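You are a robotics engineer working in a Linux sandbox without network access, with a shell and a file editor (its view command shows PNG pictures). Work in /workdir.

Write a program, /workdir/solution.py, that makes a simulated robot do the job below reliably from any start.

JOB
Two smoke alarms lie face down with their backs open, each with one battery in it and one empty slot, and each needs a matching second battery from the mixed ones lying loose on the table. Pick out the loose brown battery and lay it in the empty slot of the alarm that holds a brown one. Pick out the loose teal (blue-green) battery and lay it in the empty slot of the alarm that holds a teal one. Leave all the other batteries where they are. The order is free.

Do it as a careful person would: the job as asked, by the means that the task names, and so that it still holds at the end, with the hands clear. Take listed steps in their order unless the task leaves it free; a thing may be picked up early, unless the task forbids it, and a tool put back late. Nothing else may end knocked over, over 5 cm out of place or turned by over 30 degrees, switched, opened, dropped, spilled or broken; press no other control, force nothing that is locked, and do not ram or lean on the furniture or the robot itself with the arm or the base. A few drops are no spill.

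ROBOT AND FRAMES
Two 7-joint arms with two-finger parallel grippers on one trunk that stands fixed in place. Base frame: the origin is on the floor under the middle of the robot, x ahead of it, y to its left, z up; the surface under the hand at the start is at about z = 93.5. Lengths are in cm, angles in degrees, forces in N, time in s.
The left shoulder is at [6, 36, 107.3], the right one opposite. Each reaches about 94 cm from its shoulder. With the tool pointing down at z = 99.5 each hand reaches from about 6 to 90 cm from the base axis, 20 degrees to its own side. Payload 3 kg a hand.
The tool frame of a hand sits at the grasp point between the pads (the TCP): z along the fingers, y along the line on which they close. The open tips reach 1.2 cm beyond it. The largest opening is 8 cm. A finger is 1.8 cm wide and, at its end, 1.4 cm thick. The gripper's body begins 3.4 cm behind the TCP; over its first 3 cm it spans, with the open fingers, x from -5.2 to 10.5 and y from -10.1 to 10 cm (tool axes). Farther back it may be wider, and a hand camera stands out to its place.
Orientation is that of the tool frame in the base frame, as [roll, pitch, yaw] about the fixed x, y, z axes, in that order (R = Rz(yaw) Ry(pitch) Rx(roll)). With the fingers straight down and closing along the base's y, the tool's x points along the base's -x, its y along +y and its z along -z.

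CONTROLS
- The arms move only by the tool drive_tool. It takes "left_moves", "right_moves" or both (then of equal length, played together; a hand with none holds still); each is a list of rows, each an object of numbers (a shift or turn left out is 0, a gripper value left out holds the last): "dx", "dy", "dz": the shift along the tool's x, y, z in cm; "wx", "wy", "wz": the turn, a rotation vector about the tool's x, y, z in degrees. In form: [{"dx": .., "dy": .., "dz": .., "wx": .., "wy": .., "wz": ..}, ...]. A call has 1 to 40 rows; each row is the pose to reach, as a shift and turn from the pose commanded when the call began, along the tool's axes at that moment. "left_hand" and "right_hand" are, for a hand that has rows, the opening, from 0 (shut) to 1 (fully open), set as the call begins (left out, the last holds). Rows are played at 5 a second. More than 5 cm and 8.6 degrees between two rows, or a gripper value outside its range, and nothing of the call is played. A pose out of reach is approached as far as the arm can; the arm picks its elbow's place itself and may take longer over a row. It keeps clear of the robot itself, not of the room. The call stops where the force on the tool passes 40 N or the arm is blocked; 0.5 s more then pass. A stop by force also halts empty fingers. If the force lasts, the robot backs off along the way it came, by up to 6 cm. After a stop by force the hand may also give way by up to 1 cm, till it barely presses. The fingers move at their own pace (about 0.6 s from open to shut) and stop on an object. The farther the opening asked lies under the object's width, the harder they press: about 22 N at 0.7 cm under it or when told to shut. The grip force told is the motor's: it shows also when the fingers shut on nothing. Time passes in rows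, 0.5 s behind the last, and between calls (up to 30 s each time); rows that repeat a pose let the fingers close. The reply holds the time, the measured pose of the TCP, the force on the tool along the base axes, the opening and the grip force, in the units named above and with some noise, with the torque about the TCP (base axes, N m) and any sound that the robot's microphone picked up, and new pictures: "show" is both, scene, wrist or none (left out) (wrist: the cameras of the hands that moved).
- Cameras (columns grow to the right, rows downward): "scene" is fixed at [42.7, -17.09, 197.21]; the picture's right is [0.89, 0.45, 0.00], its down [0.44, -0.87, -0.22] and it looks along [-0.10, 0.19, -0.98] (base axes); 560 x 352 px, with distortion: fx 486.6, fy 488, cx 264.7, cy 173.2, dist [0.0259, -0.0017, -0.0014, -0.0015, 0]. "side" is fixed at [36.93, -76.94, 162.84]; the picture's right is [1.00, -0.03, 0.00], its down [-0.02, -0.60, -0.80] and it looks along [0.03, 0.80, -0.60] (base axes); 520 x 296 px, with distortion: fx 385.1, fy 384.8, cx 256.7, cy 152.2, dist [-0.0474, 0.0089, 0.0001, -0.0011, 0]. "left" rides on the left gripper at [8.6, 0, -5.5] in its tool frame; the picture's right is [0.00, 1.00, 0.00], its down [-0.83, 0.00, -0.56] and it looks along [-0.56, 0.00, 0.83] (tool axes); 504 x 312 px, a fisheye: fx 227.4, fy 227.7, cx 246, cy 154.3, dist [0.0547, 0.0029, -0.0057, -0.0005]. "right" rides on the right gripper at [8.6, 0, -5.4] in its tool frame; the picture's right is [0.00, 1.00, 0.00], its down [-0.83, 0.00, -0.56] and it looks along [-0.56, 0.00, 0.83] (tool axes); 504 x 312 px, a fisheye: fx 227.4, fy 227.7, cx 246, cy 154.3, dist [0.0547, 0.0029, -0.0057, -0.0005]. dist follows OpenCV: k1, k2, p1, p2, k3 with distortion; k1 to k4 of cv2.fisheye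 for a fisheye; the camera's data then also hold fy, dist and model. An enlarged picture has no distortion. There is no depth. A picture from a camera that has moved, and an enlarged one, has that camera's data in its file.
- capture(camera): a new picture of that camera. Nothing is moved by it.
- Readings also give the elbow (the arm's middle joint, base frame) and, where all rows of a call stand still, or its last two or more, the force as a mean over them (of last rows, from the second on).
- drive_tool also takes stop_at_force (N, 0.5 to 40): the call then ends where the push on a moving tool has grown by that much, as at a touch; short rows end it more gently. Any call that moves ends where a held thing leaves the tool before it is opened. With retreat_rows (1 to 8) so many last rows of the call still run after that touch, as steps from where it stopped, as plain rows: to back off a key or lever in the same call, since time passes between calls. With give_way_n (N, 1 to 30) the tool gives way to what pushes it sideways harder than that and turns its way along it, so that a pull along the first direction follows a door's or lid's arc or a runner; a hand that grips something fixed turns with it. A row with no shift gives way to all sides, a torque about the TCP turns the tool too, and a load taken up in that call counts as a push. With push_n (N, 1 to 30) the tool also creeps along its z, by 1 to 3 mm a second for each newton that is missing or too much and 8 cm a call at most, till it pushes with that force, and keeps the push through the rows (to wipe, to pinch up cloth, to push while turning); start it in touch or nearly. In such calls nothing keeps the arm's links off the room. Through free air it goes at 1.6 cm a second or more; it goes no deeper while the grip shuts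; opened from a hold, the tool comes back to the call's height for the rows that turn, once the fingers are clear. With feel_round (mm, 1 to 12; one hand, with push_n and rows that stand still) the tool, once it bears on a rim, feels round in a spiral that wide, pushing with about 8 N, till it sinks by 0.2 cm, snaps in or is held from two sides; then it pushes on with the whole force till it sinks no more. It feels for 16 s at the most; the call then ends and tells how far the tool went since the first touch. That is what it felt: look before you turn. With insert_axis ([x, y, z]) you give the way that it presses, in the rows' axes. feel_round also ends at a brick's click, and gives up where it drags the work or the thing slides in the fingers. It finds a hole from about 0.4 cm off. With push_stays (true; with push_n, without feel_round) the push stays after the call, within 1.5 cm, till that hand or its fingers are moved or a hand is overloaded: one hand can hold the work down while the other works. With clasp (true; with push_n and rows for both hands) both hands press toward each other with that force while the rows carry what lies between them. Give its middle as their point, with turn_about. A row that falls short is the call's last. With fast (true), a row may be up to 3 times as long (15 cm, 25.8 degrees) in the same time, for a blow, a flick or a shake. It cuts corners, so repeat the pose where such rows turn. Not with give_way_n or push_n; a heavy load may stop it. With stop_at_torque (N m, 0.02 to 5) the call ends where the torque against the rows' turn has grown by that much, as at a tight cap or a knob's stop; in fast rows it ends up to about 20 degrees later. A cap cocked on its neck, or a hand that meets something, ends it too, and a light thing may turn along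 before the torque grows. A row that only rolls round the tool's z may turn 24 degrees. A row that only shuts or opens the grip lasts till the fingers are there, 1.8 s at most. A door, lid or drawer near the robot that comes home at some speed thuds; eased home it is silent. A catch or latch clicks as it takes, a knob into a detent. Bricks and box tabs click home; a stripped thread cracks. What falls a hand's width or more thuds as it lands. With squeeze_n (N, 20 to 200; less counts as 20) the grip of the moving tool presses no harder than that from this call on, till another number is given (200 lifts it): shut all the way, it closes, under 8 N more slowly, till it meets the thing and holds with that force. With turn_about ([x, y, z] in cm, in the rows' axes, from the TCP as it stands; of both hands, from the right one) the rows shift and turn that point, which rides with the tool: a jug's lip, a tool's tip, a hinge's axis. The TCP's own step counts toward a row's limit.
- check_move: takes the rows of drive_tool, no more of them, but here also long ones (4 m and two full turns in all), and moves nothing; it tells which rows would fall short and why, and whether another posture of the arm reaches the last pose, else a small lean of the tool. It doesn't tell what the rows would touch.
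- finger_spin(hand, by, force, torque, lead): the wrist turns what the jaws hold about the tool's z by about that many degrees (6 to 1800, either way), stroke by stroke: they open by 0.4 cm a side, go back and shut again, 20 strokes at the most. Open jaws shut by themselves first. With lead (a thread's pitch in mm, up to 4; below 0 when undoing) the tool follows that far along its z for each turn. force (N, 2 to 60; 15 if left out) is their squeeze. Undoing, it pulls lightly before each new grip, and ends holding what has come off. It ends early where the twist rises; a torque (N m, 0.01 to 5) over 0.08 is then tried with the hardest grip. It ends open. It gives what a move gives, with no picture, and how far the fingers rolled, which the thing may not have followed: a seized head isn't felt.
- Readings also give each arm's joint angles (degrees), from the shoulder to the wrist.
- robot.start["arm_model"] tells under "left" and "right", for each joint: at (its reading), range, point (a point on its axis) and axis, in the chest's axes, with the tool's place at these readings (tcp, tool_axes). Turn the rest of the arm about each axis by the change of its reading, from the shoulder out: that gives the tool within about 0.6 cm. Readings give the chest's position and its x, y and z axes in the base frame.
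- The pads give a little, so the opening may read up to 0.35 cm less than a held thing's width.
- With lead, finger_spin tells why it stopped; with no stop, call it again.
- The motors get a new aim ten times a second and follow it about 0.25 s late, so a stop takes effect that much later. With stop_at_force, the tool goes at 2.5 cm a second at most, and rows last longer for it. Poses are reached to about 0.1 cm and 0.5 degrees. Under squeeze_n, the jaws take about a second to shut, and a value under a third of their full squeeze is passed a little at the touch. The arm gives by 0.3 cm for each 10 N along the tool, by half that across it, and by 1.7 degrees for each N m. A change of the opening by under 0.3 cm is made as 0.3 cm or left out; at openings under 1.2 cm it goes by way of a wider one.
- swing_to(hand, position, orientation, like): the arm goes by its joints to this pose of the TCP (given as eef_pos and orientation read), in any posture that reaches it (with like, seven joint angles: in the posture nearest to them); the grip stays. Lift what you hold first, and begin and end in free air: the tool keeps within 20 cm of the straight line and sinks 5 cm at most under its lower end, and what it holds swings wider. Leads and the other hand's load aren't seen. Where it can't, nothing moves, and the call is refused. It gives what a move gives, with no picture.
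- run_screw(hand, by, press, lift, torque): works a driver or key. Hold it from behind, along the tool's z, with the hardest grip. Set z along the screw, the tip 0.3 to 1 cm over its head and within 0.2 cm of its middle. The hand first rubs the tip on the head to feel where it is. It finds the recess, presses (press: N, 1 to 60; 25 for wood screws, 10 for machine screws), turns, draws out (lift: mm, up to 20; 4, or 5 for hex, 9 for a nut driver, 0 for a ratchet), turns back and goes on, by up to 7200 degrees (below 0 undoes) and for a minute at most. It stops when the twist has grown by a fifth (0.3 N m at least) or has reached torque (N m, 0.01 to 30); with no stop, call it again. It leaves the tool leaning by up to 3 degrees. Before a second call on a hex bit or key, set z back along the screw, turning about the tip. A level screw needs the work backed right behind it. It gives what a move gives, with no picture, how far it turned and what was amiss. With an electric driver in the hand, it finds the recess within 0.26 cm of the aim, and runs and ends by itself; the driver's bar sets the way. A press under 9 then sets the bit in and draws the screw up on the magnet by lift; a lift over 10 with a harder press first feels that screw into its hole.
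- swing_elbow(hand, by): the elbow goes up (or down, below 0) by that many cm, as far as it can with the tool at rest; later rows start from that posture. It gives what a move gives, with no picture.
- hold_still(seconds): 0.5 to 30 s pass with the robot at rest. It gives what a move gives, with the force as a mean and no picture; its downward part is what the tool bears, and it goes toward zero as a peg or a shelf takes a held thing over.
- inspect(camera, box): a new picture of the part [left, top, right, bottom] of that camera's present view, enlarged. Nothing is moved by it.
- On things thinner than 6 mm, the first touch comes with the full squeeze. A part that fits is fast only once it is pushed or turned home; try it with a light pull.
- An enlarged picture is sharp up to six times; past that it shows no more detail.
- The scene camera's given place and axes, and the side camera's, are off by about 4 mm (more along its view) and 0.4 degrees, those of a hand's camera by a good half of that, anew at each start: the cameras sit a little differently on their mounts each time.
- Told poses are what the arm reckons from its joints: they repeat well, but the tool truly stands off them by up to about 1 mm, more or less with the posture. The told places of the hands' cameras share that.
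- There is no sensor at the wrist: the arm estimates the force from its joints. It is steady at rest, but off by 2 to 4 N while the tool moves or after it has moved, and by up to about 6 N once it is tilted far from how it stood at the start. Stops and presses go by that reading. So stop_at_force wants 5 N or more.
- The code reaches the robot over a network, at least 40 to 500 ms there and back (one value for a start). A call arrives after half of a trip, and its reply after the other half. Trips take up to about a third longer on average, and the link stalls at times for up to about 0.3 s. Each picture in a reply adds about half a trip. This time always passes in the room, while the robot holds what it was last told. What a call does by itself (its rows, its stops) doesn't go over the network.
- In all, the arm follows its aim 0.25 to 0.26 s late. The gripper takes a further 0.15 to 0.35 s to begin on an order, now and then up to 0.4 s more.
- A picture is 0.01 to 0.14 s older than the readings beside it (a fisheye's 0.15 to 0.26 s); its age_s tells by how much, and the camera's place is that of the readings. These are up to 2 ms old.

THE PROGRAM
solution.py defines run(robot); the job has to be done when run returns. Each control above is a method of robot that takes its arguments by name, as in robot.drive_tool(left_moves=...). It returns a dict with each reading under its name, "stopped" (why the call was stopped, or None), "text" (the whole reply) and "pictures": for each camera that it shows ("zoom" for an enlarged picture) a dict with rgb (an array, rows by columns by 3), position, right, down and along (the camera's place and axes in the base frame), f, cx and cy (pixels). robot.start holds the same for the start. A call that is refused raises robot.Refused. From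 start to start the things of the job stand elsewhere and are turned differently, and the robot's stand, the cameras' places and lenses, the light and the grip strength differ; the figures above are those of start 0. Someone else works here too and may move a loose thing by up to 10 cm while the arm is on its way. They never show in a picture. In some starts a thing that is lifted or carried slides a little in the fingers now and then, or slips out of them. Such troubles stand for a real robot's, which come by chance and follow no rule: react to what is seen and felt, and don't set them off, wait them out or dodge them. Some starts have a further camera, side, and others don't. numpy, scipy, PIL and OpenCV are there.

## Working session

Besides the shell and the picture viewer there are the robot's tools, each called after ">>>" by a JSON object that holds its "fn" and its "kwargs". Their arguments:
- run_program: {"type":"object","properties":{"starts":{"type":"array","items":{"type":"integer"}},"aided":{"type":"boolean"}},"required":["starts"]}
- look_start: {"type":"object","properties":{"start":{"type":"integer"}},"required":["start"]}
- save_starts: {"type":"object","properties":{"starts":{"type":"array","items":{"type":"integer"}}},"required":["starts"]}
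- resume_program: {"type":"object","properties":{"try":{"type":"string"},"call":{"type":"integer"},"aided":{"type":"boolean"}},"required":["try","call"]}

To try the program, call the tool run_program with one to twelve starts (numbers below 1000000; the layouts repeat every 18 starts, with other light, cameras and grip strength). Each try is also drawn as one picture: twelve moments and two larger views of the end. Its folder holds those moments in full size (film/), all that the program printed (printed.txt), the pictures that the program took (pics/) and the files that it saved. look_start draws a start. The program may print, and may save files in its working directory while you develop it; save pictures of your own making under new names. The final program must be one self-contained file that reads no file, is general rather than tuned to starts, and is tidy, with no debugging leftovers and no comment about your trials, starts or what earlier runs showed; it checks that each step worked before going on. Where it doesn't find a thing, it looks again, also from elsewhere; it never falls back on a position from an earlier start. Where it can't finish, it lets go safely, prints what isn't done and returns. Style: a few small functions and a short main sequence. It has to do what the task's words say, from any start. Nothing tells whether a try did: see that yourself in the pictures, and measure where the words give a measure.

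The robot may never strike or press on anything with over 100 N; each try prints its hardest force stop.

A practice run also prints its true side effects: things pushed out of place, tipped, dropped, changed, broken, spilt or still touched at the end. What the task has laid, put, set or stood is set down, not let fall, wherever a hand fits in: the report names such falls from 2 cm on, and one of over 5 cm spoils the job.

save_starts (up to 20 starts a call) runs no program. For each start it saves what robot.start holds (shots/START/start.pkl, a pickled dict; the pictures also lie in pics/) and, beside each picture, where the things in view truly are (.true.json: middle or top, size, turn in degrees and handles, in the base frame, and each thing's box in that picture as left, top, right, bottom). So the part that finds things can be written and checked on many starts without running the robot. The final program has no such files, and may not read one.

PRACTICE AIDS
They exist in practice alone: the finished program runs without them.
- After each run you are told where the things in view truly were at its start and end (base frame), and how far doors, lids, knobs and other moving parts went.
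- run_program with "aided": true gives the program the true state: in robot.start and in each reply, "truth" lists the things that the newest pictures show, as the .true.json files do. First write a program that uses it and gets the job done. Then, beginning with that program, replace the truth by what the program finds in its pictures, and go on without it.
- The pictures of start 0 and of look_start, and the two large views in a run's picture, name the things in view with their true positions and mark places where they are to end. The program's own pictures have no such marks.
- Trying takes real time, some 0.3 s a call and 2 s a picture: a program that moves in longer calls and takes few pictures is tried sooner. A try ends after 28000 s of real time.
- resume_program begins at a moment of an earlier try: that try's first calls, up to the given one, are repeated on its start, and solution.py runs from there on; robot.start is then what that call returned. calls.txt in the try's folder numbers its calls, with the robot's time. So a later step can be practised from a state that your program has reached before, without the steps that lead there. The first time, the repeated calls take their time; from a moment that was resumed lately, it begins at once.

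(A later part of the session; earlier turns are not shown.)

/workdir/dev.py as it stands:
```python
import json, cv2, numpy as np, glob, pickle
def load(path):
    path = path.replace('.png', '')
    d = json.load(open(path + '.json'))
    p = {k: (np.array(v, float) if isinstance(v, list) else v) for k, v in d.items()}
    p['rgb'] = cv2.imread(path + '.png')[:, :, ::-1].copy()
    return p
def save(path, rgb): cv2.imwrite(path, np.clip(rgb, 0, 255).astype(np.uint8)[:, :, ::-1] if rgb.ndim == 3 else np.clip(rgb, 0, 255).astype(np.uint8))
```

```bash
cd /workdir; cat >> dev.py <<'E'
def data(pattern='runs/008_*'):
    out = []
    for d in sorted(glob.glob(pattern), key=lambda s: int(s.split('start')[1])):
        for e in pickle.load(open(d + '/data.pkl', 'rb')):
            e['start'] = int(d.split('start')[1]); e['T'] = {t['name']: t for t in e['truth']}; out.append(e)
    return out
def sheet(path, ims, cols, w, h=None, labels=None):
    h = h or w
    S = np.zeros((h * -(-len(ims) // cols), w * cols, 3), np.uint8)
    for i, im in enumerate(ims):
        im = np.clip(im, 0, 255).astype(np.uint8)
        if im.ndim == 2: im = np.dstack([im] * 3)
        s = min(w / im.shape[1], h / im.shape[0])
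        im = cv2.resize(im, (int(im.shape[1] * s), int(im.shape[0] * s)), interpolation=cv2.INTER_AREA if s < 1 else cv2.INTER_CUBIC)
        if labels: cv2.putText(im, labels[i], (3, 13), 0, 0.45, (255, 255, 0), 1)
        S[i // cols * h:][:im.shape[0], i % cols * w:i % cols * w + im.shape[1]] = im
    save(path, S)
E
cat > t2.py <<'E'
from dev import *
D = data()
sel = [e for e in D if (e['start'], e['tag'].split()[-1]) in ((12,'six'),(14,'four'),(17,'six')) and e['tag'].split()[0] in ('loose','held','alarm','laid','seated')]
sheet('v/a.png', [e['pic']['rgb'] for e in sel], 5, 330, labels=[f"{e['start']} {e['tag']}" for e in sel])
sel = [e for e in D if e['tag']=='fingers'][::2]
sheet('v/b.png', [e['pic']['rgb'] for e in sel], 3, 504, 300, labels=[f"{e['start']} {e['side']} {e['gap']}" for e in sel])
for e in D:
    if e['tag']=='fingers': print(e['start'], e['side'], np.round(e['cam']['position']-e['p'],2) @ e['R'], np.round(e['R'].T@(e['pic']['position']-e['p']),2), np.round(e['R'].T@e['pic']['along'],4), e['cam']['f'], e['pic']['f'], e['pic']['rgb'].shape)
E
python3 t2.py
```

```text
5 right [ 8.69012027 -0.08558807 -5.54089202] [ 8.72  0.07 -5.53] [-0.5615  0.0015  0.8275] 227.4 627.1 (504, 504, 3)
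5 right [ 8.69358122 -0.08354457 -5.54082718] [ 8.45  0.07 -5.54] [-0.5624  0.0026  0.8269] 227.4 627.1 (504, 504, 3)
8 right [ 8.67274408e+00  6.45933599e-03 -5.51999713e+00] [ 8.45  0.06 -5.54] [-0.5627 -0.001   0.8266] 227.4 626.3 (504, 504, 3)
8 left [ 8.59478167  0.01948591 -5.52021271] [ 8.61 -0.02 -5.49] [-0.5639  0.0028  0.8259] 227.4 623.8 (504, 504, 3)
12 right [ 8.62621169  0.08020494 -5.50510118] [ 8.66  0.07 -5.54] [-0.5614  0.0015  0.8275] 227.4 622.9 (504, 504, 3)
12 left [ 8.58226843  0.01400757 -5.49501341] [ 8.53  0.03 -5.55] [-5.633e-01  1.000e-04  8.262e-01] 227.4 618.8 (504, 504, 3)
14 right [ 8.64435546 -0.15085019 -5.53484082] [ 8.48  0.18 -5.51] [-5.618e-01 -8.000e-04  8.274e-01] 227.4 627.1 (504, 504, 3)
14 left [ 8.55579671 -0.04101664 -5.51507573] [ 8.53  0.02 -5.53] [-5.627e-01  3.000e-04  8.266e-01] 227.4 623.8 (504, 504, 3)
15 right [ 8.63872875 -0.11284917 -5.50529115] [ 8.63  0.07 -5.49] [-0.5634  0.0018  0.8263] 227.4 626.3 (504, 504, 3)
15 left [ 8.56752495 -0.01501616 -5.5599452 ] [ 8.53 -0.04 -5.52] [-0.5607  0.      0.8279] 227.4 623.8 (504, 504, 3)
17 right [ 8.45372936 -0.09288922 -5.53938909] [ 8.65  0.04 -5.54] [-5.618e-01 -7.000e-04  8.273e-01] 227.4 621.3 (504, 504, 3)
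17 left [ 8.62953266 -0.02051591 -5.46494696] [ 8.64  0.02 -5.44] [-0.5626 -0.0011  0.8267] 227.4 622.1 (504, 504, 3)
```

View /workdir/v/a.png

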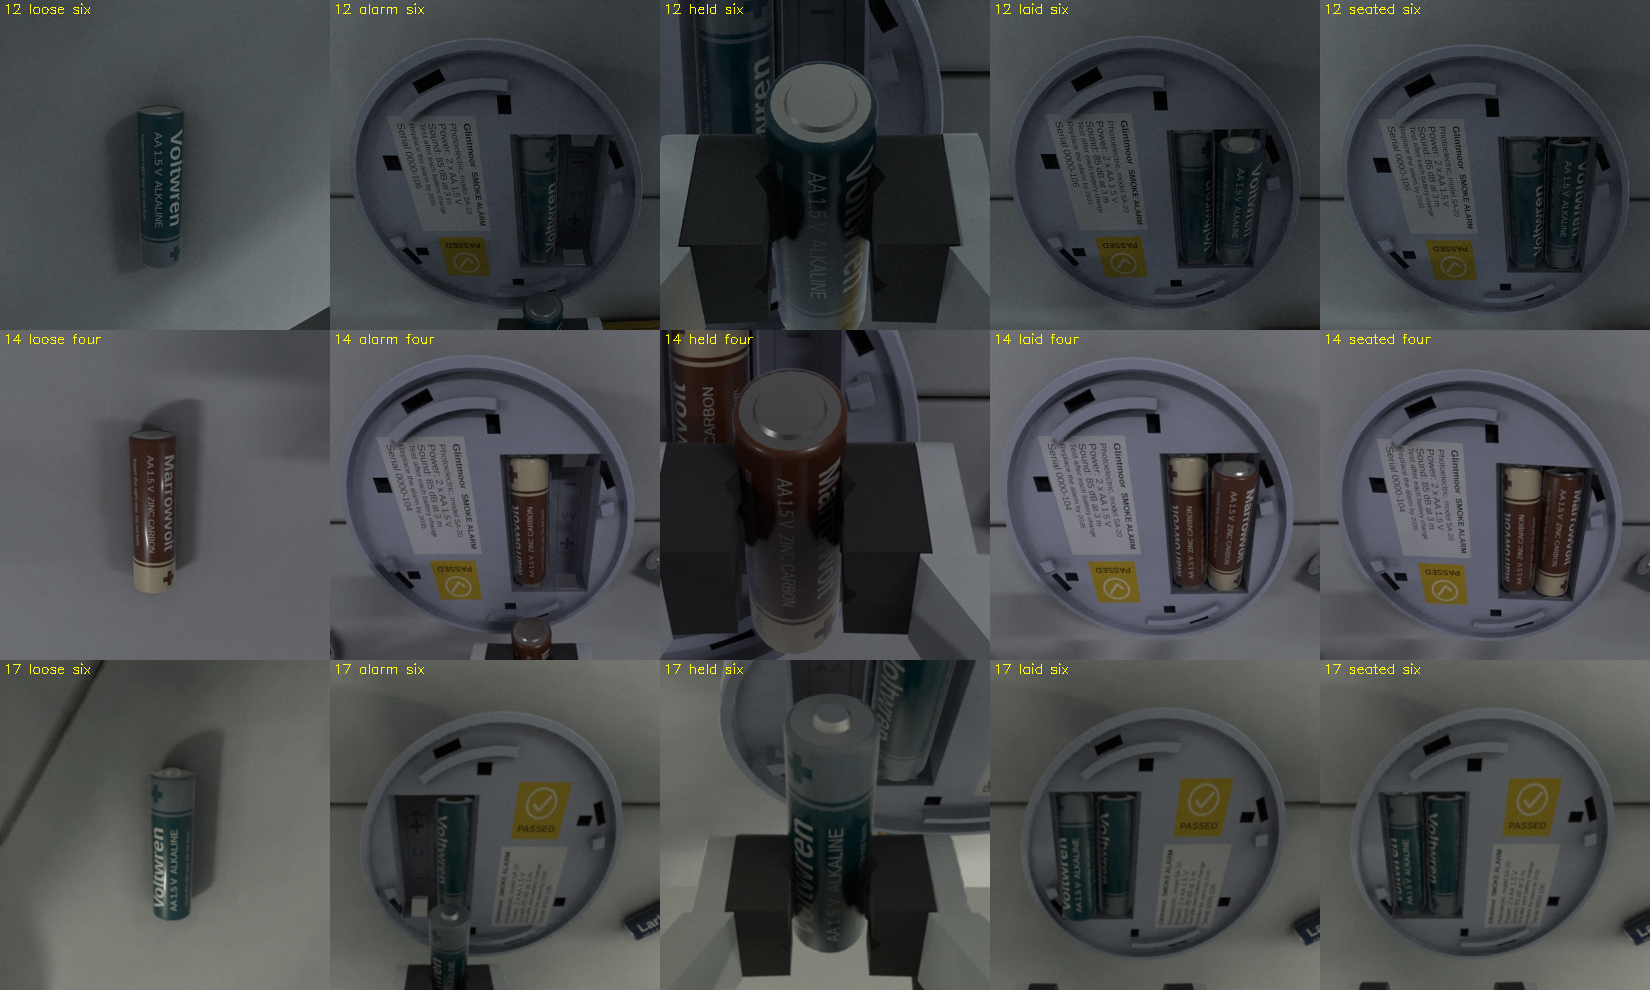

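View /workdir/v/b.png

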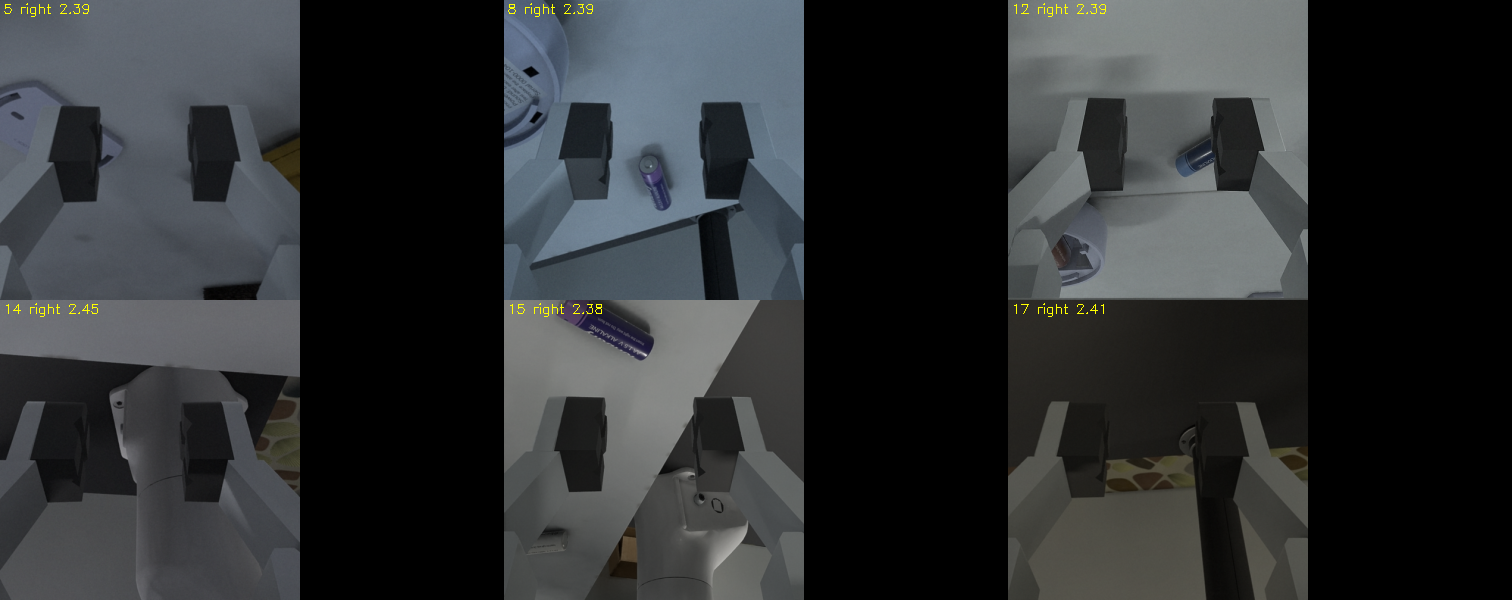

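```bash
cd /workdir; cat > t3.py <<'E'
from dev import *
np.set_printoptions(suppress=True, linewidth=200)
D = data()
for e in D:
    if e['start'] in (5,) and 'side' in e:
        R=e['R']; print(e['start'], e['side'], e['tag'], 'yaw %.0f' % np.degrees(np.arctan2(-R[1,0],-R[0,0])), np.round(e['p'],1), np.round(R.T@(e['pic']['position']-e['p']),2), np.round(R.T@e['pic']['along'],4), np.round(R.T@e['pic']['right'],4))
E
python3 t3.py; grep -E "^(right|left) to" runs/002_start0/printed.txt | cut -c1-100 | sed -n 2,4p; for f in 002_right 003_zoom 005_right 006_zoom 007_right 009_zoom; do cut -c1-130 runs/002_start0/pics/$f.json; echo; done
```

```text
5 right alarm0 four yaw -60 [ 46.5 -17.6 104.9] [ 8.59 -0.15 -5.52] [-0.5627  0.0004  0.8267] [0.0015 1.     0.0005]
5 right alarm0 four yaw 120 [ 43.6 -12.5 105. ] [ 8.54  0.15 -5.55] [-0.5618  0.0025  0.8272] [ 0.0019  1.     -0.0018]
5 right fingers yaw 51 [ 58.   -0.6 103. ] [ 8.72  0.07 -5.53] [-0.5615  0.0015  0.8275] [ 0.0018  1.     -0.0006]
5 right loose four yaw 51 [ 58.   -0.6 103. ] [ 8.72  0.07 -5.53] [-0.5615  0.0015  0.8275] [ 0.0018  1.     -0.0006]
5 right pre four yaw 51 [56.7 -2.2 97.3] [ 8.7   0.06 -5.53] [-0.5622  0.0007  0.827 ] [0.0019 1.     0.0006]
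5 right alarm four yaw 180 [ 41.  -13.4 101. ] [ 8.43  0.1  -5.55] [-0.5631  0.0015  0.8264] [ 0.0008  1.     -0.0012]
5 right held four yaw -180 [ 44.6 -12.2 101.3] [ 8.4   0.03 -5.48] [-0.5617  0.0018  0.8273] [ 0.001   1.     -0.0015]
5 right laid four yaw -180 [ 41.  -13.5 102.1] [ 8.45  0.06 -5.51] [-0.5642  0.0031  0.8256] [ 0.0026  1.     -0.002 ]
5 right seated four yaw -180 [ 41.  -13.4 102.2] [ 8.47  0.08 -5.52] [-0.5641  0.0017  0.8257] [ 0.0014  1.     -0.001 ]
5 right alarm0 six yaw -60 [ 46.5   7.5 105. ] [ 8.57 -0.13 -5.52] [-0.5623 -0.0008  0.827 ] [0.0009 1.     0.0015]
5 right alarm0 six yaw 120 [ 43.5  12.6 105.1] [ 8.56  0.17 -5.53] [-0.5627  0.0006  0.8267] [ 0.0008  1.     -0.0001]
5 right fingers yaw 174 [ 27.3 -19.1 103. ] [ 8.45  0.07 -5.54] [-0.5624  0.0026  0.8269] [ 0.0023  1.     -0.0015]
5 right loose six yaw 174 [ 27.3 -19.1 103. ] [ 8.45  0.07 -5.54] [-0.5624  0.0026  0.8269] [ 0.0023  1.     -0.0015]
5 right pre six yaw 174 [ 31.2 -19.4  97.4] [ 8.44  0.08 -5.54] [-0.5631  0.0016  0.8264] [ 0.0026  1.     -0.0001]
5 right alarm six yaw 0 [ 49.   11.4 101.2] [ 8.69 -0.07 -5.52] [-0.5618  0.0004  0.8273] [0.0013 1.     0.0003]
5 right held six yaw -0 [ 44.6  12.9 101.3] [ 8.69 -0.1  -5.47] [-0.5625 -0.001   0.8269] [0.0003 1.     0.0014]
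5 right laid six yaw 0 [ 49.   11.5 102.1] [ 8.73 -0.05 -5.52] [-0.562   0.0007  0.8271] [0.0019 1.     0.0005]
5 right seated six yaw -0 [ 49.   11.5 102.1] [ 8.69 -0.09 -5.5 ] [-0.5632  0.0003  0.8263] [0.0022 1.     0.001 ]
right to [ 53.  -13.5 106. ] at [ 53.05 -13.45 106.02] [-180.0, 0.0, -180.0] gap 8.0 F [-1.4 -0.1  1
right to [ 58.6 -12.1 104. ] at [ 58.59 -12.15 103.97] [-180.0, -0.1, -180.0] gap 8.0 F [-0.2  0.2  
right to [ 50.  -12.1 106. ] at [ 50.01 -12.04 106.03] [-179.9, 0.3, -89.8] gap 8.0 F [0.2 0.  2.5] 
{"position": [44.39, -13.59, 111.51], "right": [0.0001, 1.0, -0.0011], "down": [0.828, 0.0005, 0.5607], "along": [0.5607, -0.0009,

{"position": [44.38, -13.61, 111.53], "right": [0.0002, 1.0, -0.0009], "down": [0.8276, 0.0003, 0.5613], "along": [0.5613, -0.0009

{"position": [49.95, -12.3, 109.47], "right": [0.0, 1.0, -0.002], "down": [0.8283, 0.0011, 0.5602], "along": [0.5602, -0.0016, -0.

{"position": [49.93, -12.3, 109.49], "right": [0.0002, 1.0, -0.0013], "down": [0.8276, 0.0006, 0.5612], "along": [0.5612, -0.0012,

{"position": [49.96, -20.81, 111.47], "right": [-1.0, -0.0019, -0.0016], "down": [-0.0025, 0.8244, 0.5659], "along": [0.0002, 0.56

{"position": [49.96, -20.81, 111.46], "right": [-1.0, -0.0005, -0.0013], "down": [-0.0011, 0.8245, 0.5658], "along": [0.0008, 0.56
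```

```bash
cd /workdir; cat > vis0.py <<'E'
import cv2, numpy as np
from scipy.spatial.transform import Rotation

def project(pic, points):
    rel = np.asarray(points, float) - pic["position"]
    x, y, z = rel @ pic["right"], rel @ pic["down"], np.maximum(rel @ pic["along"], 1e-3)
    x, y = x / z, y / z
    r2 = np.minimum(x * x + y * y, 1e6) + 1e-12
    k = pic.get("dist", np.zeros(5))
    if pic.get("model") == "fisheye":
        a = np.arctan(np.sqrt(r2))
        gain = a * np.polyval([k[3], k[2], k[1], k[0], 1], a * a) / np.sqrt(r2)
        x, y = x * gain, y * gain
    else:
        gain = np.polyval([k[4], k[1], k[0], 1], np.minimum(r2, 1))
        x, y = (x * gain + 2 * k[2] * x * y + k[3] * (r2 + 2 * x * x),
                y * gain + 2 * k[3] * x * y + k[2] * (r2 + 2 * y * y))
    return np.stack([pic["f"] * x + pic["cx"], pic.get("fy", pic["f"]) * y + pic["cy"]], -1)

def sample(pic, image, points):
    uv = np.atleast_2d(project(pic, points)).astype(np.float32)
    flat = uv.reshape(-1, uv.shape[-2], 2)
    out = cv2.remap(image, flat[..., 0], flat[..., 1], cv2.INTER_LINEAR, borderMode=cv2.BORDER_REPLICATE)
    return out.reshape(uv.shape[:-1] + image.shape[2:])
E
cat > t4.py <<'E'
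from dev import *; from vis0 import *
np.set_printoptions(suppress=True, linewidth=200, precision=2)
D = data()
def chroma(c, w): 
    l = np.log((c + 6) / (w + 6)); return np.array([l[0]-l[1], l[1]-l[2], l[1]])
for kind in ('loose', 'tile'):
  for name in ('alarm four outer battery','alarm six outer battery','spent battery','new battery','rechargeable battery'):
    print(kind, name); seen=set()
    for e in D:
        if not e['tag'].startswith(kind) or name not in e['T'] or 'box' not in e['T'][name] or e['start'] in seen: continue
        if kind=='loose' and e['tag'].split()[1] not in name: continue
        t = e['T'][name]; pic = e['pic']; im = pic['rgb'].astype(np.float32)
        l,tp,r,b = t['box']
        if l<10 or tp<10 or r>im.shape[1]-10 or b>im.shape[0]-10: continue
        a = np.radians(t['yaw']); ax = np.array([np.cos(a), np.sin(a), 0]); n = np.array([-ax[1], ax[0], 0])
        off = np.array([(l+r)/2,(tp+b)/2]) - project(pic, t['centre']); pic = dict(pic, cx=pic['cx']+off[0], cy=pic['cy']+off[1])
        def patch(u0,u1,vs): return sample(pic, im, np.array([t['centre'] + ax*u + n*v + [0,0,.3] for u in np.linspace(u0,u1,12) for v in vs]))
        w = np.median(patch(-3,3,(-2,2)),0); seen.add(e['start'])
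        print('  ', e['start'], 'table', w.round(), 'body', chroma(patch(-2,.9,np.linspace(-.4,.4,7)).mean(0), w), 'band', chroma(patch(1.6,2.1,np.linspace(-.4,.4,7)).mean(0), w))
E
python3 t4.py
```

```text
loose alarm four outer battery
loose alarm six outer battery
loose spent battery
loose new battery
loose rechargeable battery
tile alarm four outer battery
tile alarm six outer battery
tile spent battery
tile new battery
tile rechargeable battery
```

```bash
cd /workdir; cat > t4.py <<'E'
from dev import *; from vis0 import *
np.set_printoptions(suppress=True, linewidth=200, precision=2)
D = data()
TR = {}
for e in D:
    for n,t in e['T'].items():
        if 'centre' in t and abs(t['centre'][1])<40 and t['centre'][0]<62: TR.setdefault(e['start'],{}).setdefault(n,t)
def chroma(c, w): 
    l = np.log((c + 6) / (w + 6)); return np.array([l[0]-l[1], l[1]-l[2], l[1]])
for kind in ('loose', 'tile'):
  for name in ('alarm four outer battery','alarm six outer battery','spent battery','new battery'):
    print(kind, name); seen=set()
    for e in D:
        if not e['tag'].startswith(kind) or name not in TR[e['start']] or e['start'] in seen: continue
        if kind=='loose' and e['tag'].split()[1] not in name: continue
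        t = TR[e['start']][name]; pic = e['pic']; im = pic['rgb'].astype(np.float32)
        u,v = project(pic, t['centre'])
        if u<30 or v<30 or u>im.shape[1]-30 or v>im.shape[0]-30: continue
        a = np.radians(t['yaw']); ax = np.array([np.cos(a), np.sin(a), 0]); n = np.array([-ax[1], ax[0], 0])
        def patch(c,u0,u1,vs): return sample(pic, im, np.array([c + ax*u + n*v + [0,0,.3] for u in np.linspace(u0,u1,12) for v in vs]))
        g = np.arange(-1.2,1.21,.1); vs=np.linspace(-.45,.45,5)
        c = max((np.array(t['centre'])+[x,y,0] for x in g for y in g), key=lambda c: np.ptp(np.log(patch(c,-2.3,1.1,vs).mean(0)+6)))
        w = np.median(patch(c,-3,3,(-2,2)),0); seen.add(e['start'])
        print('  ', e['start'], 'table', w.round(), 'body', chroma(patch(c,-2,.9,vs).mean(0), w), 'band', chroma(patch(c,1.6,2.1,vs).mean(0), w), np.round(c-t['centre'],1))
E
python3 t4.py
```

```text
loose alarm four outer battery
   5 table [ 89.  95. 103.] body [ 0.34  0.14 -0.86] band [0.08 0.18 0.09] [0.  0.2 0. ]
   8 table [ 78.  92. 104.] body [ 0.   0.  -0.2] band [ 0.01  0.01 -0.08] [0.7 1.  0. ]
   12 table [116. 121. 120.] body [ 0.37  0.18 -0.93] band [ 0.15  0.17 -0.27] [-0.4  0.1  0. ]
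   14 table [ 97.  97. 101.] body [ 0.26  0.12 -0.66] band [0.09 0.18 0.  ] [0.2 0.3 0. ]
   15 table [109. 111. 109.] body [ 0.35  0.16 -0.99] band [0.08 0.15 0.03] [0.1 0.  0. ]
   17 table [107. 105.  96.] body [ 0.33  0.17 -0.85] band [0.07 0.17 0.07] [-0.1  0.2  0. ]
loose alarm six outer battery
   5 table [105. 112. 121.] body [-0.27 -0.05 -0.58] band [-0.07 -0.04 -0.3 ] [-0.1  0.2  0. ]
   8 table [105. 109. 115.] body [-0.39 -0.06 -0.73] band [-0.06 -0.04 -0.4 ] [-0.1 -0.1  0. ]
   12 table [69. 76. 77.] body [-0.44 -0.08 -0.79] band [-0.05 -0.05 -0.37] [0.1 0.4 0. ]
   14 table [60. 63. 67.] body [-0.35 -0.06 -0.51] band [-0.06 -0.04 -0.19] [-0.3  0.1  0. ]
   15 table [ 93. 103. 108.] body [-0.38 -0.06 -0.67] band [-0.07 -0.04 -0.36] [-0.3 -0.5  0. ]
   17 table [109. 110. 104.] body [-0.19 -0.03 -0.59] band [-0.06 -0.04 -0.58] [0.3 0.4 0. ]
loose spent battery
loose new battery
tile alarm four outer battery
   5 table [ 96. 106. 115.] body [ 0.31  0.14 -0.75] band [0.08 0.16 0.17] [0.1 0.8 0. ]
   8 table [ 97. 103. 112.] body [ 0.29  0.11 -0.81] band [0.08 0.16 0.09] [-0.9  0.6  0. ]
   12 table [101. 104. 102.] body [ 0.26  0.1  -0.58] band [0.08 0.16 0.06] [1.2 0.2 0. ]
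   14 table [106. 105. 112.] body [ 0.3   0.16 -0.79] band [0.06 0.18 0.16] [-0.5  0.5  0. ]
   15 table [112. 120. 123.] body [ 0.27  0.13 -0.73] band [0.09 0.17 0.02] [-0.2  0.5  0. ]
   17 table [94. 96. 90.] body [ 0.26  0.12 -0.68] band [0.08 0.15 0.08] [0.6 0.3 0. ]
tile alarm six outer battery
   5 table [106. 117. 125.] body [-0.44 -0.07 -0.73] band [-0.05 -0.05 -0.31] [0.3 0.8 0. ]
   8 table [69. 74. 82.] body [-0.38 -0.07 -0.67] band [-0.06 -0.05 -0.35] [-0.9  0.4  0. ]
   12 table [69. 72. 71.] body [-0.29 -0.05 -0.54] band [-0.05 -0.06 -0.35] [1.2 0.4 0. ]
   14 table [103. 105. 110.] body [-0.29 -0.06 -0.55] band [-0.04 -0.04 -0.23] [-0.7  0.3  0. ]
   15 table [88. 95. 98.] body [-0.41 -0.05 -0.74] band [-0.06 -0.05 -0.48] [-0.7  0.4  0. ]
   17 table [100. 103.  96.] body [-0.22 -0.03 -0.4 ] band [-0.09 -0.05 -0.45] [0.5 0.2 0. ]
tile spent battery
   5 table [102. 114. 123.] body [-0.13 -0.24 -0.86] band [-0.14 -0.21 -0.31] [0.  0.6 0. ]
   8 table [ 94. 100. 111.] body [-0.14 -0.27 -0.89] band [-0.16 -0.22 -0.31] [-1.1  0.3  0. ]
   12 table [103. 107. 106.] body [-0.1  -0.21 -0.78] band [-0.17 -0.22 -0.35] [1.2 0.1 0. ]
   14 table [103. 104. 111.] body [-0.14 -0.25 -0.85] band [-0.04 -0.09 -0.51] [-0.2 -0.5  0. ]
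   15 table [110. 118. 121.] body [-0.15 -0.27 -0.9 ] band [-0.18 -0.23 -0.36] [-0.5  0.4  0. ]
   17 table [88. 90. 85.] body [-0.12 -0.22 -0.61] band [-0.01 -0.02 -0.25] [ 1.2 -0.8  0. ]
tile new battery
   5 table [ 96. 105. 114.] body [ 0.06 -0.33 -0.62] band [ 0.22 -0.39 -0.59] [0.3 0.6 0. ]
   8 table [104. 109. 121.] body [ 0.05 -0.33 -0.74] band [ 0.2  -0.33 -0.55] [-1.   0.3  0. ]
   12 table [104. 108. 106.] body [ 0.08 -0.34 -0.76] band [ 0.21 -0.34 -0.56] [1.2 0.2 0. ]
   14 table [110. 111. 117.] body [ 0.08 -0.38 -0.88] band [ 0.21 -0.34 -0.58] [-0.4  0.1  0. ]
   15 table [119. 127. 130.] body [ 0.08 -0.44 -0.97] band [ 0.22 -0.35 -0.61] [-0.3  0.3  0. ]
   17 table [114. 116. 109.] body [ 0.08 -0.3  -0.71] band [ 0.07 -0.11 -0.36] [ 1.2 -0.1  0. ]
```

```bash
cd /workdir; cat > vis1.py <<'E'
from vis0 import *
TABLE, DECK = 93.5, 97.8
RADIUS = 0.71
HUES = {"brown": 24, "teal": -169, "yellow": 79}

def heading_axes(heading):
    a = np.radians(heading); z = np.zeros_like(a)
    return np.stack([np.cos(a), np.sin(a), z], -1), np.stack([-np.sin(a), np.cos(a), z], -1)

def white_of(pic):
    rgb = pic["rgb"].reshape(-1, 3).astype(float)
    bright = rgb[rgb.sum(1) >= np.percentile(rgb.sum(1), 60)]
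    return np.median(bright / bright.mean(1, keepdims=True), 0)

def log_light(pic, blur=0.8):
    rgb = cv2.GaussianBlur((pic["rgb"] / pic["white"]).astype(np.float32), (0, 0), blur)
    return np.log(rgb + 6)

def tint(pic, colour, blur=1.2):
    light = log_light(pic, blur)
    chroma = (light[..., 0] - light[..., 1]) + 1j * (light[..., 1] - light[..., 2])
    off = np.angle(chroma * np.exp(-1j * np.radians(HUES[colour])), deg=True)
    return (np.clip(np.abs(chroma) / 0.35, 0, 1) * np.exp(-(off / 22) ** 2)).astype(np.float32)

def search(pic, parts, centre, half, cell):
    """Places and headings, best first, where each (image, rectangle) part stands out from its surroundings."""
    steps = np.arange(-half, half, cell)
    grid = np.stack(np.meshgrid(steps, steps, [0.0], indexing="ij"), -1)[:, :, 0] + centre
    uv = project(pic, grid)
    seen = ((uv > 0) & (uv < pic["rgb"].shape[1::-1])).all(-1)
    views = [sample(pic, image, grid) * seen for image, _ in parts]
    steps = np.arange(-round(5 / cell), round(5 / cell) + 1) * cell
    patch = np.stack(np.meshgrid(steps, steps, [0.0], indexing="ij"), -1)[:, :, 0]
    headings = np.arange(0, 360, 10)
    scores = []
    for heading in headings:
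        ahead, left = heading_axes(heading)
        contrasts = []
        for view, (_, (u, v, length, width)) in zip(views, parts):
            out = np.maximum(abs(patch @ ahead - u) - length / 2, abs(patch @ left - v) - width / 2)
            inside, ring = out < -0.1, (out > 0.25) & (out < 1.0)
            contrasts.append(cv2.filter2D(view, -1, inside / inside.sum() - ring / ring.sum()))
        scores.append(np.min(contrasts, 0))
    best, turn = np.max(scores, 0), np.argmax(scores, 0)
    peaks = (best == cv2.dilate(best, np.ones((round(6 / cell),) * 2))) & (best > 0.1)
    return sorted(((best[i, j], grid[i, j], headings[turn[i, j]]) for i, j in np.argwhere(peaks)), key=lambda f: -f[0])

def search_alarm(pic, colour, centre, half, cell):
    return search(pic, [(tint(pic, colour), (0.45, 1.3, 3.7, 1.4)), (tint(pic, "yellow"), (2.1, -1.74, 2.0, 1.8))], np.r_[centre[:2], DECK - 0.2], half, cell)

def search_battery(pic, colour, centre, half, cell):
    light = log_light(pic)
    light -= np.percentile(light[..., 1], 70)
    clutter = np.clip(np.maximum(np.ptp(light, axis=2) / 0.2, (-light.max(2) - 0.5) / 0.5), 0, 1).astype(np.float32)
    body = (0, 0, 3.7, 1.4)
    return search(pic, [(tint(pic, colour), body), (clutter, body)], centre, half, cell)
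E
cat > t5.py <<'E'
from dev import *; from vis1 import *
import sys, time
np.set_printoptions(suppress=True, linewidth=200, precision=1)
def truth(s):
    T = {}
    for f in glob.glob(f'shots/{s}/pics/*.true.json'):
        for t in json.load(open(f))['things']: T[t['name']] = t
    return T
def ev(pics, T, tag):
    line = tag
    for colour, num in (('brown','four'),('teal','six')):
        ac = np.array(T[f'alarm {num} outer battery slot']['top']) - [0.1,2.9,0]; b = T[f'alarm {num} outer battery']
        F = sum((search_alarm(p, colour, np.array([50,0,0.]), 50, 0.25) for p in pics), [])
        good = [f for f in F if np.hypot(*(f[1]-ac)[:2])<2.5]; bad = [f for f in F if np.hypot(*(f[1]-ac)[:2])>=2.5]
        g = max(good, key=lambda f: f[0], default=None); w = max(bad, key=lambda f: f[0], default=None)
        line += ' | A %.2f h%3d' % (g[0], g[2]) if g else ' | A none     '
        line += ' bad %.2f' % w[0] if w else '         '
        F = sum((search_battery(p, colour, np.array([50,0,94.5]), 50, 0.25) for p in pics), [])
        F = [f for f in F if np.hypot(*(f[1]-ac)[:2])>6]
        good = [f for f in F if np.hypot(*(f[1]-b['centre'])[:2])<2.5]; bad = [f for f in F if np.hypot(*(f[1]-b['centre'])[:2])>=2.5]
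        g = max(good, key=lambda f: f[0], default=None); w = max(bad, key=lambda f: f[0], default=None)
        line += ' B %.2f dh%3d' % (g[0], (g[2]-b['yaw']+90)%180-90) if g else ' B none      '
        line += ' bad %.2f %-12s' % (w[0], w[1][:2].round()) if w else ' '*22
    print(line, flush=True)
t=time.time()
for s in range(18):
    p = pickle.load(open(f'shots/{s}/start.pkl','rb'))['pictures']['scene']; p['white'] = white_of(p)
    ev([p], truth(s), '%2d'%s)
print(time.time()-t)
D = data()
for s in sorted({e['start'] for e in D}):
    w = white_of([e['pic'] for e in D if e['start']==s and e['tag']=='scene'][0])
    ev([dict(e['pic'], white=w) for e in D if e['start']==s and e['tag']=='tile'], truth(s), '%2d'%s)
E
python3 t5.py
```

```text
 0 | A 0.61 h 10 bad 0.26 B 0.60 dh  1 bad 0.26 [80. 36.]    | A 0.67 h  0          B 0.61 dh  3                      
 1 | A 0.58 h 10 bad 0.32 B 0.55 dh  2 bad 0.34 [62. 21.]    | A 0.77 h  0          B 0.78 dh  8                      
 2 | A 0.55 h  0 bad 0.30 B 0.65 dh -4 bad 0.36 [71. 19.]    | A 0.65 h  0          B 0.63 dh  6                      
 3 | A 0.62 h  0 bad 0.17 B 0.59 dh -6 bad 0.21 [20. 39.]    | A 0.76 h  0          B 0.72 dh -5                      
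 4 | A 0.55 h  0 bad 0.17 B 0.59 dh  5 bad 0.30 [74. 34.]    | A 0.74 h  0          B 0.72 dh  3 bad 0.11 [24. -6.]   
 5 | A 0.58 h 10 bad 0.14 B 0.63 dh -1 bad 0.16 [20. 19.]    | A 0.74 h  0          B 0.77 dh -4                      
 6 | A 0.72 h  0 bad 0.29 B 0.75 dh  3 bad 0.39 [73. 30.]    | A 0.76 h  0          B 0.69 dh  2                      
 7 | A 0.64 h  0 bad 0.32 B 0.55 dh -7 bad 0.23 [64. 16.]    | A 0.71 h  0          B 0.76 dh  1                      
 8 | A 0.55 h  0 bad 0.28 B 0.60 dh  1 bad 0.28 [12. 43.]    | A 0.74 h  0          B 0.75 dh  1                      
 9 | A 0.64 h  0 bad 0.18 B 0.55 dh  0 bad 0.20 [35. 16.]    | A 0.72 h  0          B 0.70 dh -1                      
10 | A 0.12 h340 bad 0.30 B 0.61 dh -3 bad 0.39 [68. 25.]    | A 0.73 h  0          B 0.59 dh -5                      
11 | A 0.56 h  0 bad 0.28 B 0.60 dh  2 bad 0.26 [14. 42.]    | A 0.68 h  0 bad 0.25 B 0.74 dh -1 bad 0.15 [25. 28.]   
12 | A none      bad 0.23 B 0.48 dh -4 bad 0.58 [94. 32.]    | A 0.58 h  0          B 0.55 dh -1 bad 0.11 [60. 49.]   
13 | A 0.53 h  0 bad 0.24 B 0.60 dh  4 bad 0.35 [63. 26.]    | A 0.64 h  0          B 0.68 dh -1                      
14 | A 0.33 h  0 bad 0.21 B 0.55 dh  4 bad 0.31 [29.  2.]    | A 0.30 h  0          B 0.50 dh -3                      
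15 | A 0.42 h 10 bad 0.24 B 0.47 dh  3 bad 0.53 [88. 35.]    | A 0.43 h  0          B 0.55 dh  4                      
16 | A 0.58 h  0 bad 0.26 B 0.60 dh -6 bad 0.37 [74. 26.]    | A 0.66 h  0          B 0.61 dh -4                      
17 | A 0.51 h  0 bad 0.16 B 0.51 dh -3 bad 0.67 [94. 34.]    | A 0.63 h  0          B 0.44 dh  3                      
33.99200987815857
 5 | A 0.78 h  0 bad 0.30 B 0.82 dh -1 bad 0.33 [62. 26.]    | A 0.84 h  0          B 0.86 dh -4                      
 8 | A 0.68 h  0 bad 0.30 B 0.74 dh  1 bad 0.37 [61. 26.]    | A 0.80 h  0          B 0.81 dh  1                      
12 | A 0.73 h  0 bad 0.28 B 0.62 dh -4 bad 0.50 [89. 29.]    | A 0.77 h  0          B 0.76 dh -1                      
14 | A 0.62 h 10 bad 0.29 B 0.79 dh  4 bad 0.35 [29.  1.]    | A 0.69 h  0          B 0.70 dh -3 bad 0.10 [29. 20.]   
15 | A 0.67 h  0 bad 0.29 B 0.76 dh  3 bad 0.53 [95. 43.]    | A 0.76 h 10          B 0.84 dh  4                      
17 | A 0.69 h  0 bad 0.29 B 0.70 dh -3 bad 0.69 [94. 34.]    | A 0.79 h  0          B 0.59 dh  3                      
```

```bash
cd /workdir; cat > vis2.py <<'E'
from vis1 import *

def at(x=0.0, y=0.0, z=0.0, roll=0.0, pitch=0.0, yaw=0.0):
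    pose = np.eye(4)
    pose[:3, :3] = Rotation.from_euler("xyz", [roll, pitch, yaw], degrees=True).as_matrix()
    pose[:3, 3] = x, y, z
    return pose

def place(pose, points):
    return np.asarray(points) @ pose[:3, :3].T + pose[:3, 3]

def fit(pic, image, outline, pose, spread, blurs=np.geomspace(0.3, 0.05, 14), prior=0.004):
    rng = np.random.default_rng(0)
    spread = np.maximum(spread, 1e-4)
    px_per_cm = pic["f"] / np.linalg.norm(pose[:3, 3] - pic["position"])
    mean, cov = np.zeros(6), np.eye(6)
    for blur in blurs:
        smooth = cv2.GaussianBlur(image, (0, 0), max(blur * px_per_cm / 2, 0.5))
        points, normals = outline(place(np.linalg.inv(pose @ at(*mean * spread)), pic["position"]))
        tries = rng.multivariate_normal(mean, cov, 500)
        turns = Rotation.from_euler("xyz", (tries * spread)[:, 3:], degrees=True).as_matrix()
        inner, outer = (sample(pic, smooth, place(pose, (points + side * blur * normals) @ turns.transpose(0, 2, 1) + (tries * spread)[:, None, :3])) for side in (-1, 1))
        scores = np.tanh(inner - outer).mean(1)
        best = np.argsort(prior * (tries ** 2).sum(1) - scores)[:50]
        mean, cov = tries[best].mean(0), 2 * np.cov(tries[best].T) + 1e-5 * np.eye(6)
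    return pose @ at(*mean * spread), scores[best].mean()

def edges(corners, spacing=0.3):
    """Points and outward normals along a flat anticlockwise polyline."""
    points, normals = [], []
    for a, b in zip(corners, corners[1:]):
        n = max(2, round(np.linalg.norm(np.subtract(b, a)) / spacing))
        points += list(np.linspace(a, b, n + 2)[1:-1])
        normals += [np.cross(np.subtract(b, a), [0, 0, 1]) / np.linalg.norm(np.subtract(b, a))] * n
    return points, normals

MARKS = [(0, 2.1, 5.4, 3.2), (2.1, -1.74, 2.0, 1.8), (-3.52, 0.39, 0.48, 0.4), (3.5, 0.37, 0.39, 0.48), (-1.82, -3.44, 0.5, 0.47), (1.8, -3.45, 0.4, 0.48)]
def alarm_outline(eye):
    square = np.array([[-1, -1, 0], [1, -1, 0], [1, 1, 0], [-1, 1, 0], [-1, -1, 0]]) / 2
    parts = [edges(square * [l, w, 0] + [u, v, 0]) for u, v, l, w in MARKS]
    return [np.concatenate(p) for p in zip(*parts)]

def fit_alarm(pic, pose, spread=(0.3, 0.3, 0.1, 0, 0, 5), **kw):
    return fit(pic, -log_light(pic)[..., 2] / 0.25, alarm_outline, pose, np.array(spread, float), **kw)

BAND = 1.2
def battery_outline(eye):
    facing = np.arctan2(eye[2], eye[1])
    limb = np.arccos(RADIUS / np.hypot(eye[1], eye[2]))
    def radial(angles): return np.stack([0 * angles, np.cos(facing + angles), np.sin(facing + angles)], -1)
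    axis = np.array([1.0, 0, 0])
    sides, arc = radial(np.repeat([-limb, limb], 14)), radial(np.linspace(-1, 1, 9))
    points = [RADIUS * sides + np.outer(np.tile(np.linspace(-2.3, BAND - 0.1, 14), 2), axis), RADIUS * arc + BAND * axis, 0.62 * arc - 2.5 * axis]
    return np.concatenate(points), np.concatenate([sides, np.tile(axis, (9, 1)), np.tile(-axis, (9, 1))])

def fit_battery(pic, colour, pose, spread, **kw):
    return fit(pic, 3 * tint(pic, colour), battery_outline, pose, np.array(spread, float), **kw)
E
cat >> dev.py <<'E'
def H(R, p):
    M = np.eye(4); M[:3, :3] = R; M[:3, 3] = p; return M
NOM = H(np.array([[0, 1, 0], [-0.8269, 0, -0.5623], [-0.5623, 0, 0.8269]]).T, [8.58, 0, -5.52])
def mounted(pic, M):
    return dict(pic, position=M[:3, 3], right=M[:3, 0], down=M[:3, 1], along=M[:3, 2])
def hand_data(pattern='runs/008_*'):
    from vis1 import white_of
    D = [e for e in data(pattern) if 'side' in e]; W = {}
    for e in D:
        k = e['start'], e['side']
        if k not in W: W[k] = white_of(load(glob.glob(f"{pattern}start{e['start']}")[0] + f"/pics/000_{e['side']}"))
        e['pic']['white'] = W[k]; e['tool'] = H(e['R'], e['p'])
    return D
E
cat > t6.py <<'E'
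from dev import *; from vis2 import *
from scipy.optimize import least_squares
np.set_printoptions(suppress=True, linewidth=200, precision=2)
D = hand_data(); MOUNT = {}
for key in sorted({(e['start'], e['side']) for e in D}):
    obs = []
    for e in D:
        if (e['start'], e['side']) != key or e['tag'].split()[0] not in ('alarm0', 'alarm'): continue
        t = e['T'][f"number {e['tag'].split()[1]} smoke alarm"]; true = at(*np.round(t['centre'][:2]), DECK)
        cam = e['tool'] @ NOM; pic = mounted(e['pic'], cam)
        pose, sc = fit_alarm(pic, true, (0.4, 0.4, 0.3, 0.3, 0.3, 1), blurs=np.geomspace(0.4, 0.04, 25), prior=0.001)
        obs.append((e['tool'], true, np.linalg.inv(cam) @ pose, sc))
    P = alarm_outline(None)[0][::4]
    def res(x):
        r = []
        for tool, true, rel, sc in obs:
            a = place(np.linalg.inv(tool @ at(*x[:3]) @ NOM @ at(0, 0, 0, *x[3:])) @ true, P); b = place(rel, P)
            r.append(((a[:, :2] / a[:, 2:] - b[:, :2] / b[:, 2:]) * b[:, 2:]).ravel())
        return np.r_[np.concatenate(r), x[3:] * 0.3]
    s = least_squares(res, np.zeros(6)); MOUNT[key] = at(*s.x[:3]) @ NOM @ at(0, 0, 0, *s.x[3:])
    print(key, s.x, 'rms %.3f' % np.sqrt(np.mean(s.fun ** 2)), np.array([o[3] for o in obs]))
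pickle.dump(MOUNT, open('mount.pkl', 'wb'))
ims = []; labels = []
for e in D:
    if e['tag'] == 'fingers' and e['start'] in (5, 12, 15) and e['side'] == 'right' and str(e['start']) not in labels:
        pic = mounted(e['pic'], MOUNT[e['start'], e['side']])
        y, z = np.meshgrid(np.arange(-3, 3, 0.01), np.arange(1.6, -2.4, -0.01))
        im = np.clip(sample(pic, pic['rgb'], np.stack([0 * y + 0.9, y, z], -1)) * 2.0, 0, 255).astype(np.uint8)
        for zz in (1.2, 0, -1):
            for yy in (-1, -0.5, 0.5, 1): cv2.drawMarker(im, (int((3 + np.sign(yy) * (e['gap'] / 2 + (abs(yy) - .5) * 2)) * 100), int((1.6 - zz) * 100)), (255, 0, 0), cv2.MARKER_CROSS, 12)
        ims.append(im); labels.append(str(e['start']))
sheet('v/a.png', ims, 3, 600, 400, labels)
E
time python3 t6.py
```

```text
(5, 'right') [-0.    0.09  0.13  0.24  0.12 -0.01] rms 0.033 [0.83 0.95 0.86 0.9  0.94 0.79]
(8, 'left') [-0.08 -0.19 -0.48  0.16  0.71  0.19] rms 0.061 [0.94 0.81 0.82]
(8, 'right') [-0.15 -0.04  0.18  0.05  0.3  -0.02] rms 0.037 [0.84 0.95 0.8 ]
(12, 'left') [-0.18  0.22  0.36 -0.03 -0.17  0.11] rms 0.042 [0.95 0.82 0.71]
(12, 'right') [-0.02 -0.29 -0.05  0.15  0.5  -0.02] rms 0.039 [0.77 0.95 0.83]
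(14, 'left') [-0.25  0.19  0.14  0.   -0.36 -0.13] rms 0.049 [0.94 0.82 0.67]
(14, 'right') [-0.38  0.08  0.35  0.05  0.7   0.08] rms 0.057 [0.76 0.96 0.83]
(15, 'left') [ 0.05  0.36  0.07 -0.23 -0.26 -0.06] rms 0.050 [0.94 0.79 0.67]
(15, 'right') [-0.1  -0.04  0.07  0.12  0.32 -0.35] rms 0.025 [0.77 0.96 0.79]
(17, 'left') [ 0.09 -0.31 -0.6  -0.18  0.51  0.03] rms 0.043 [0.91 0.83 0.73]
(17, 'right') [-0.18 -0.04 -0.01  0.02  0.28  0.13] rms 0.037 [0.94 0.93 0.87]
real	0m10.496s
user	0m9.928s
sys	0m0.384s
```

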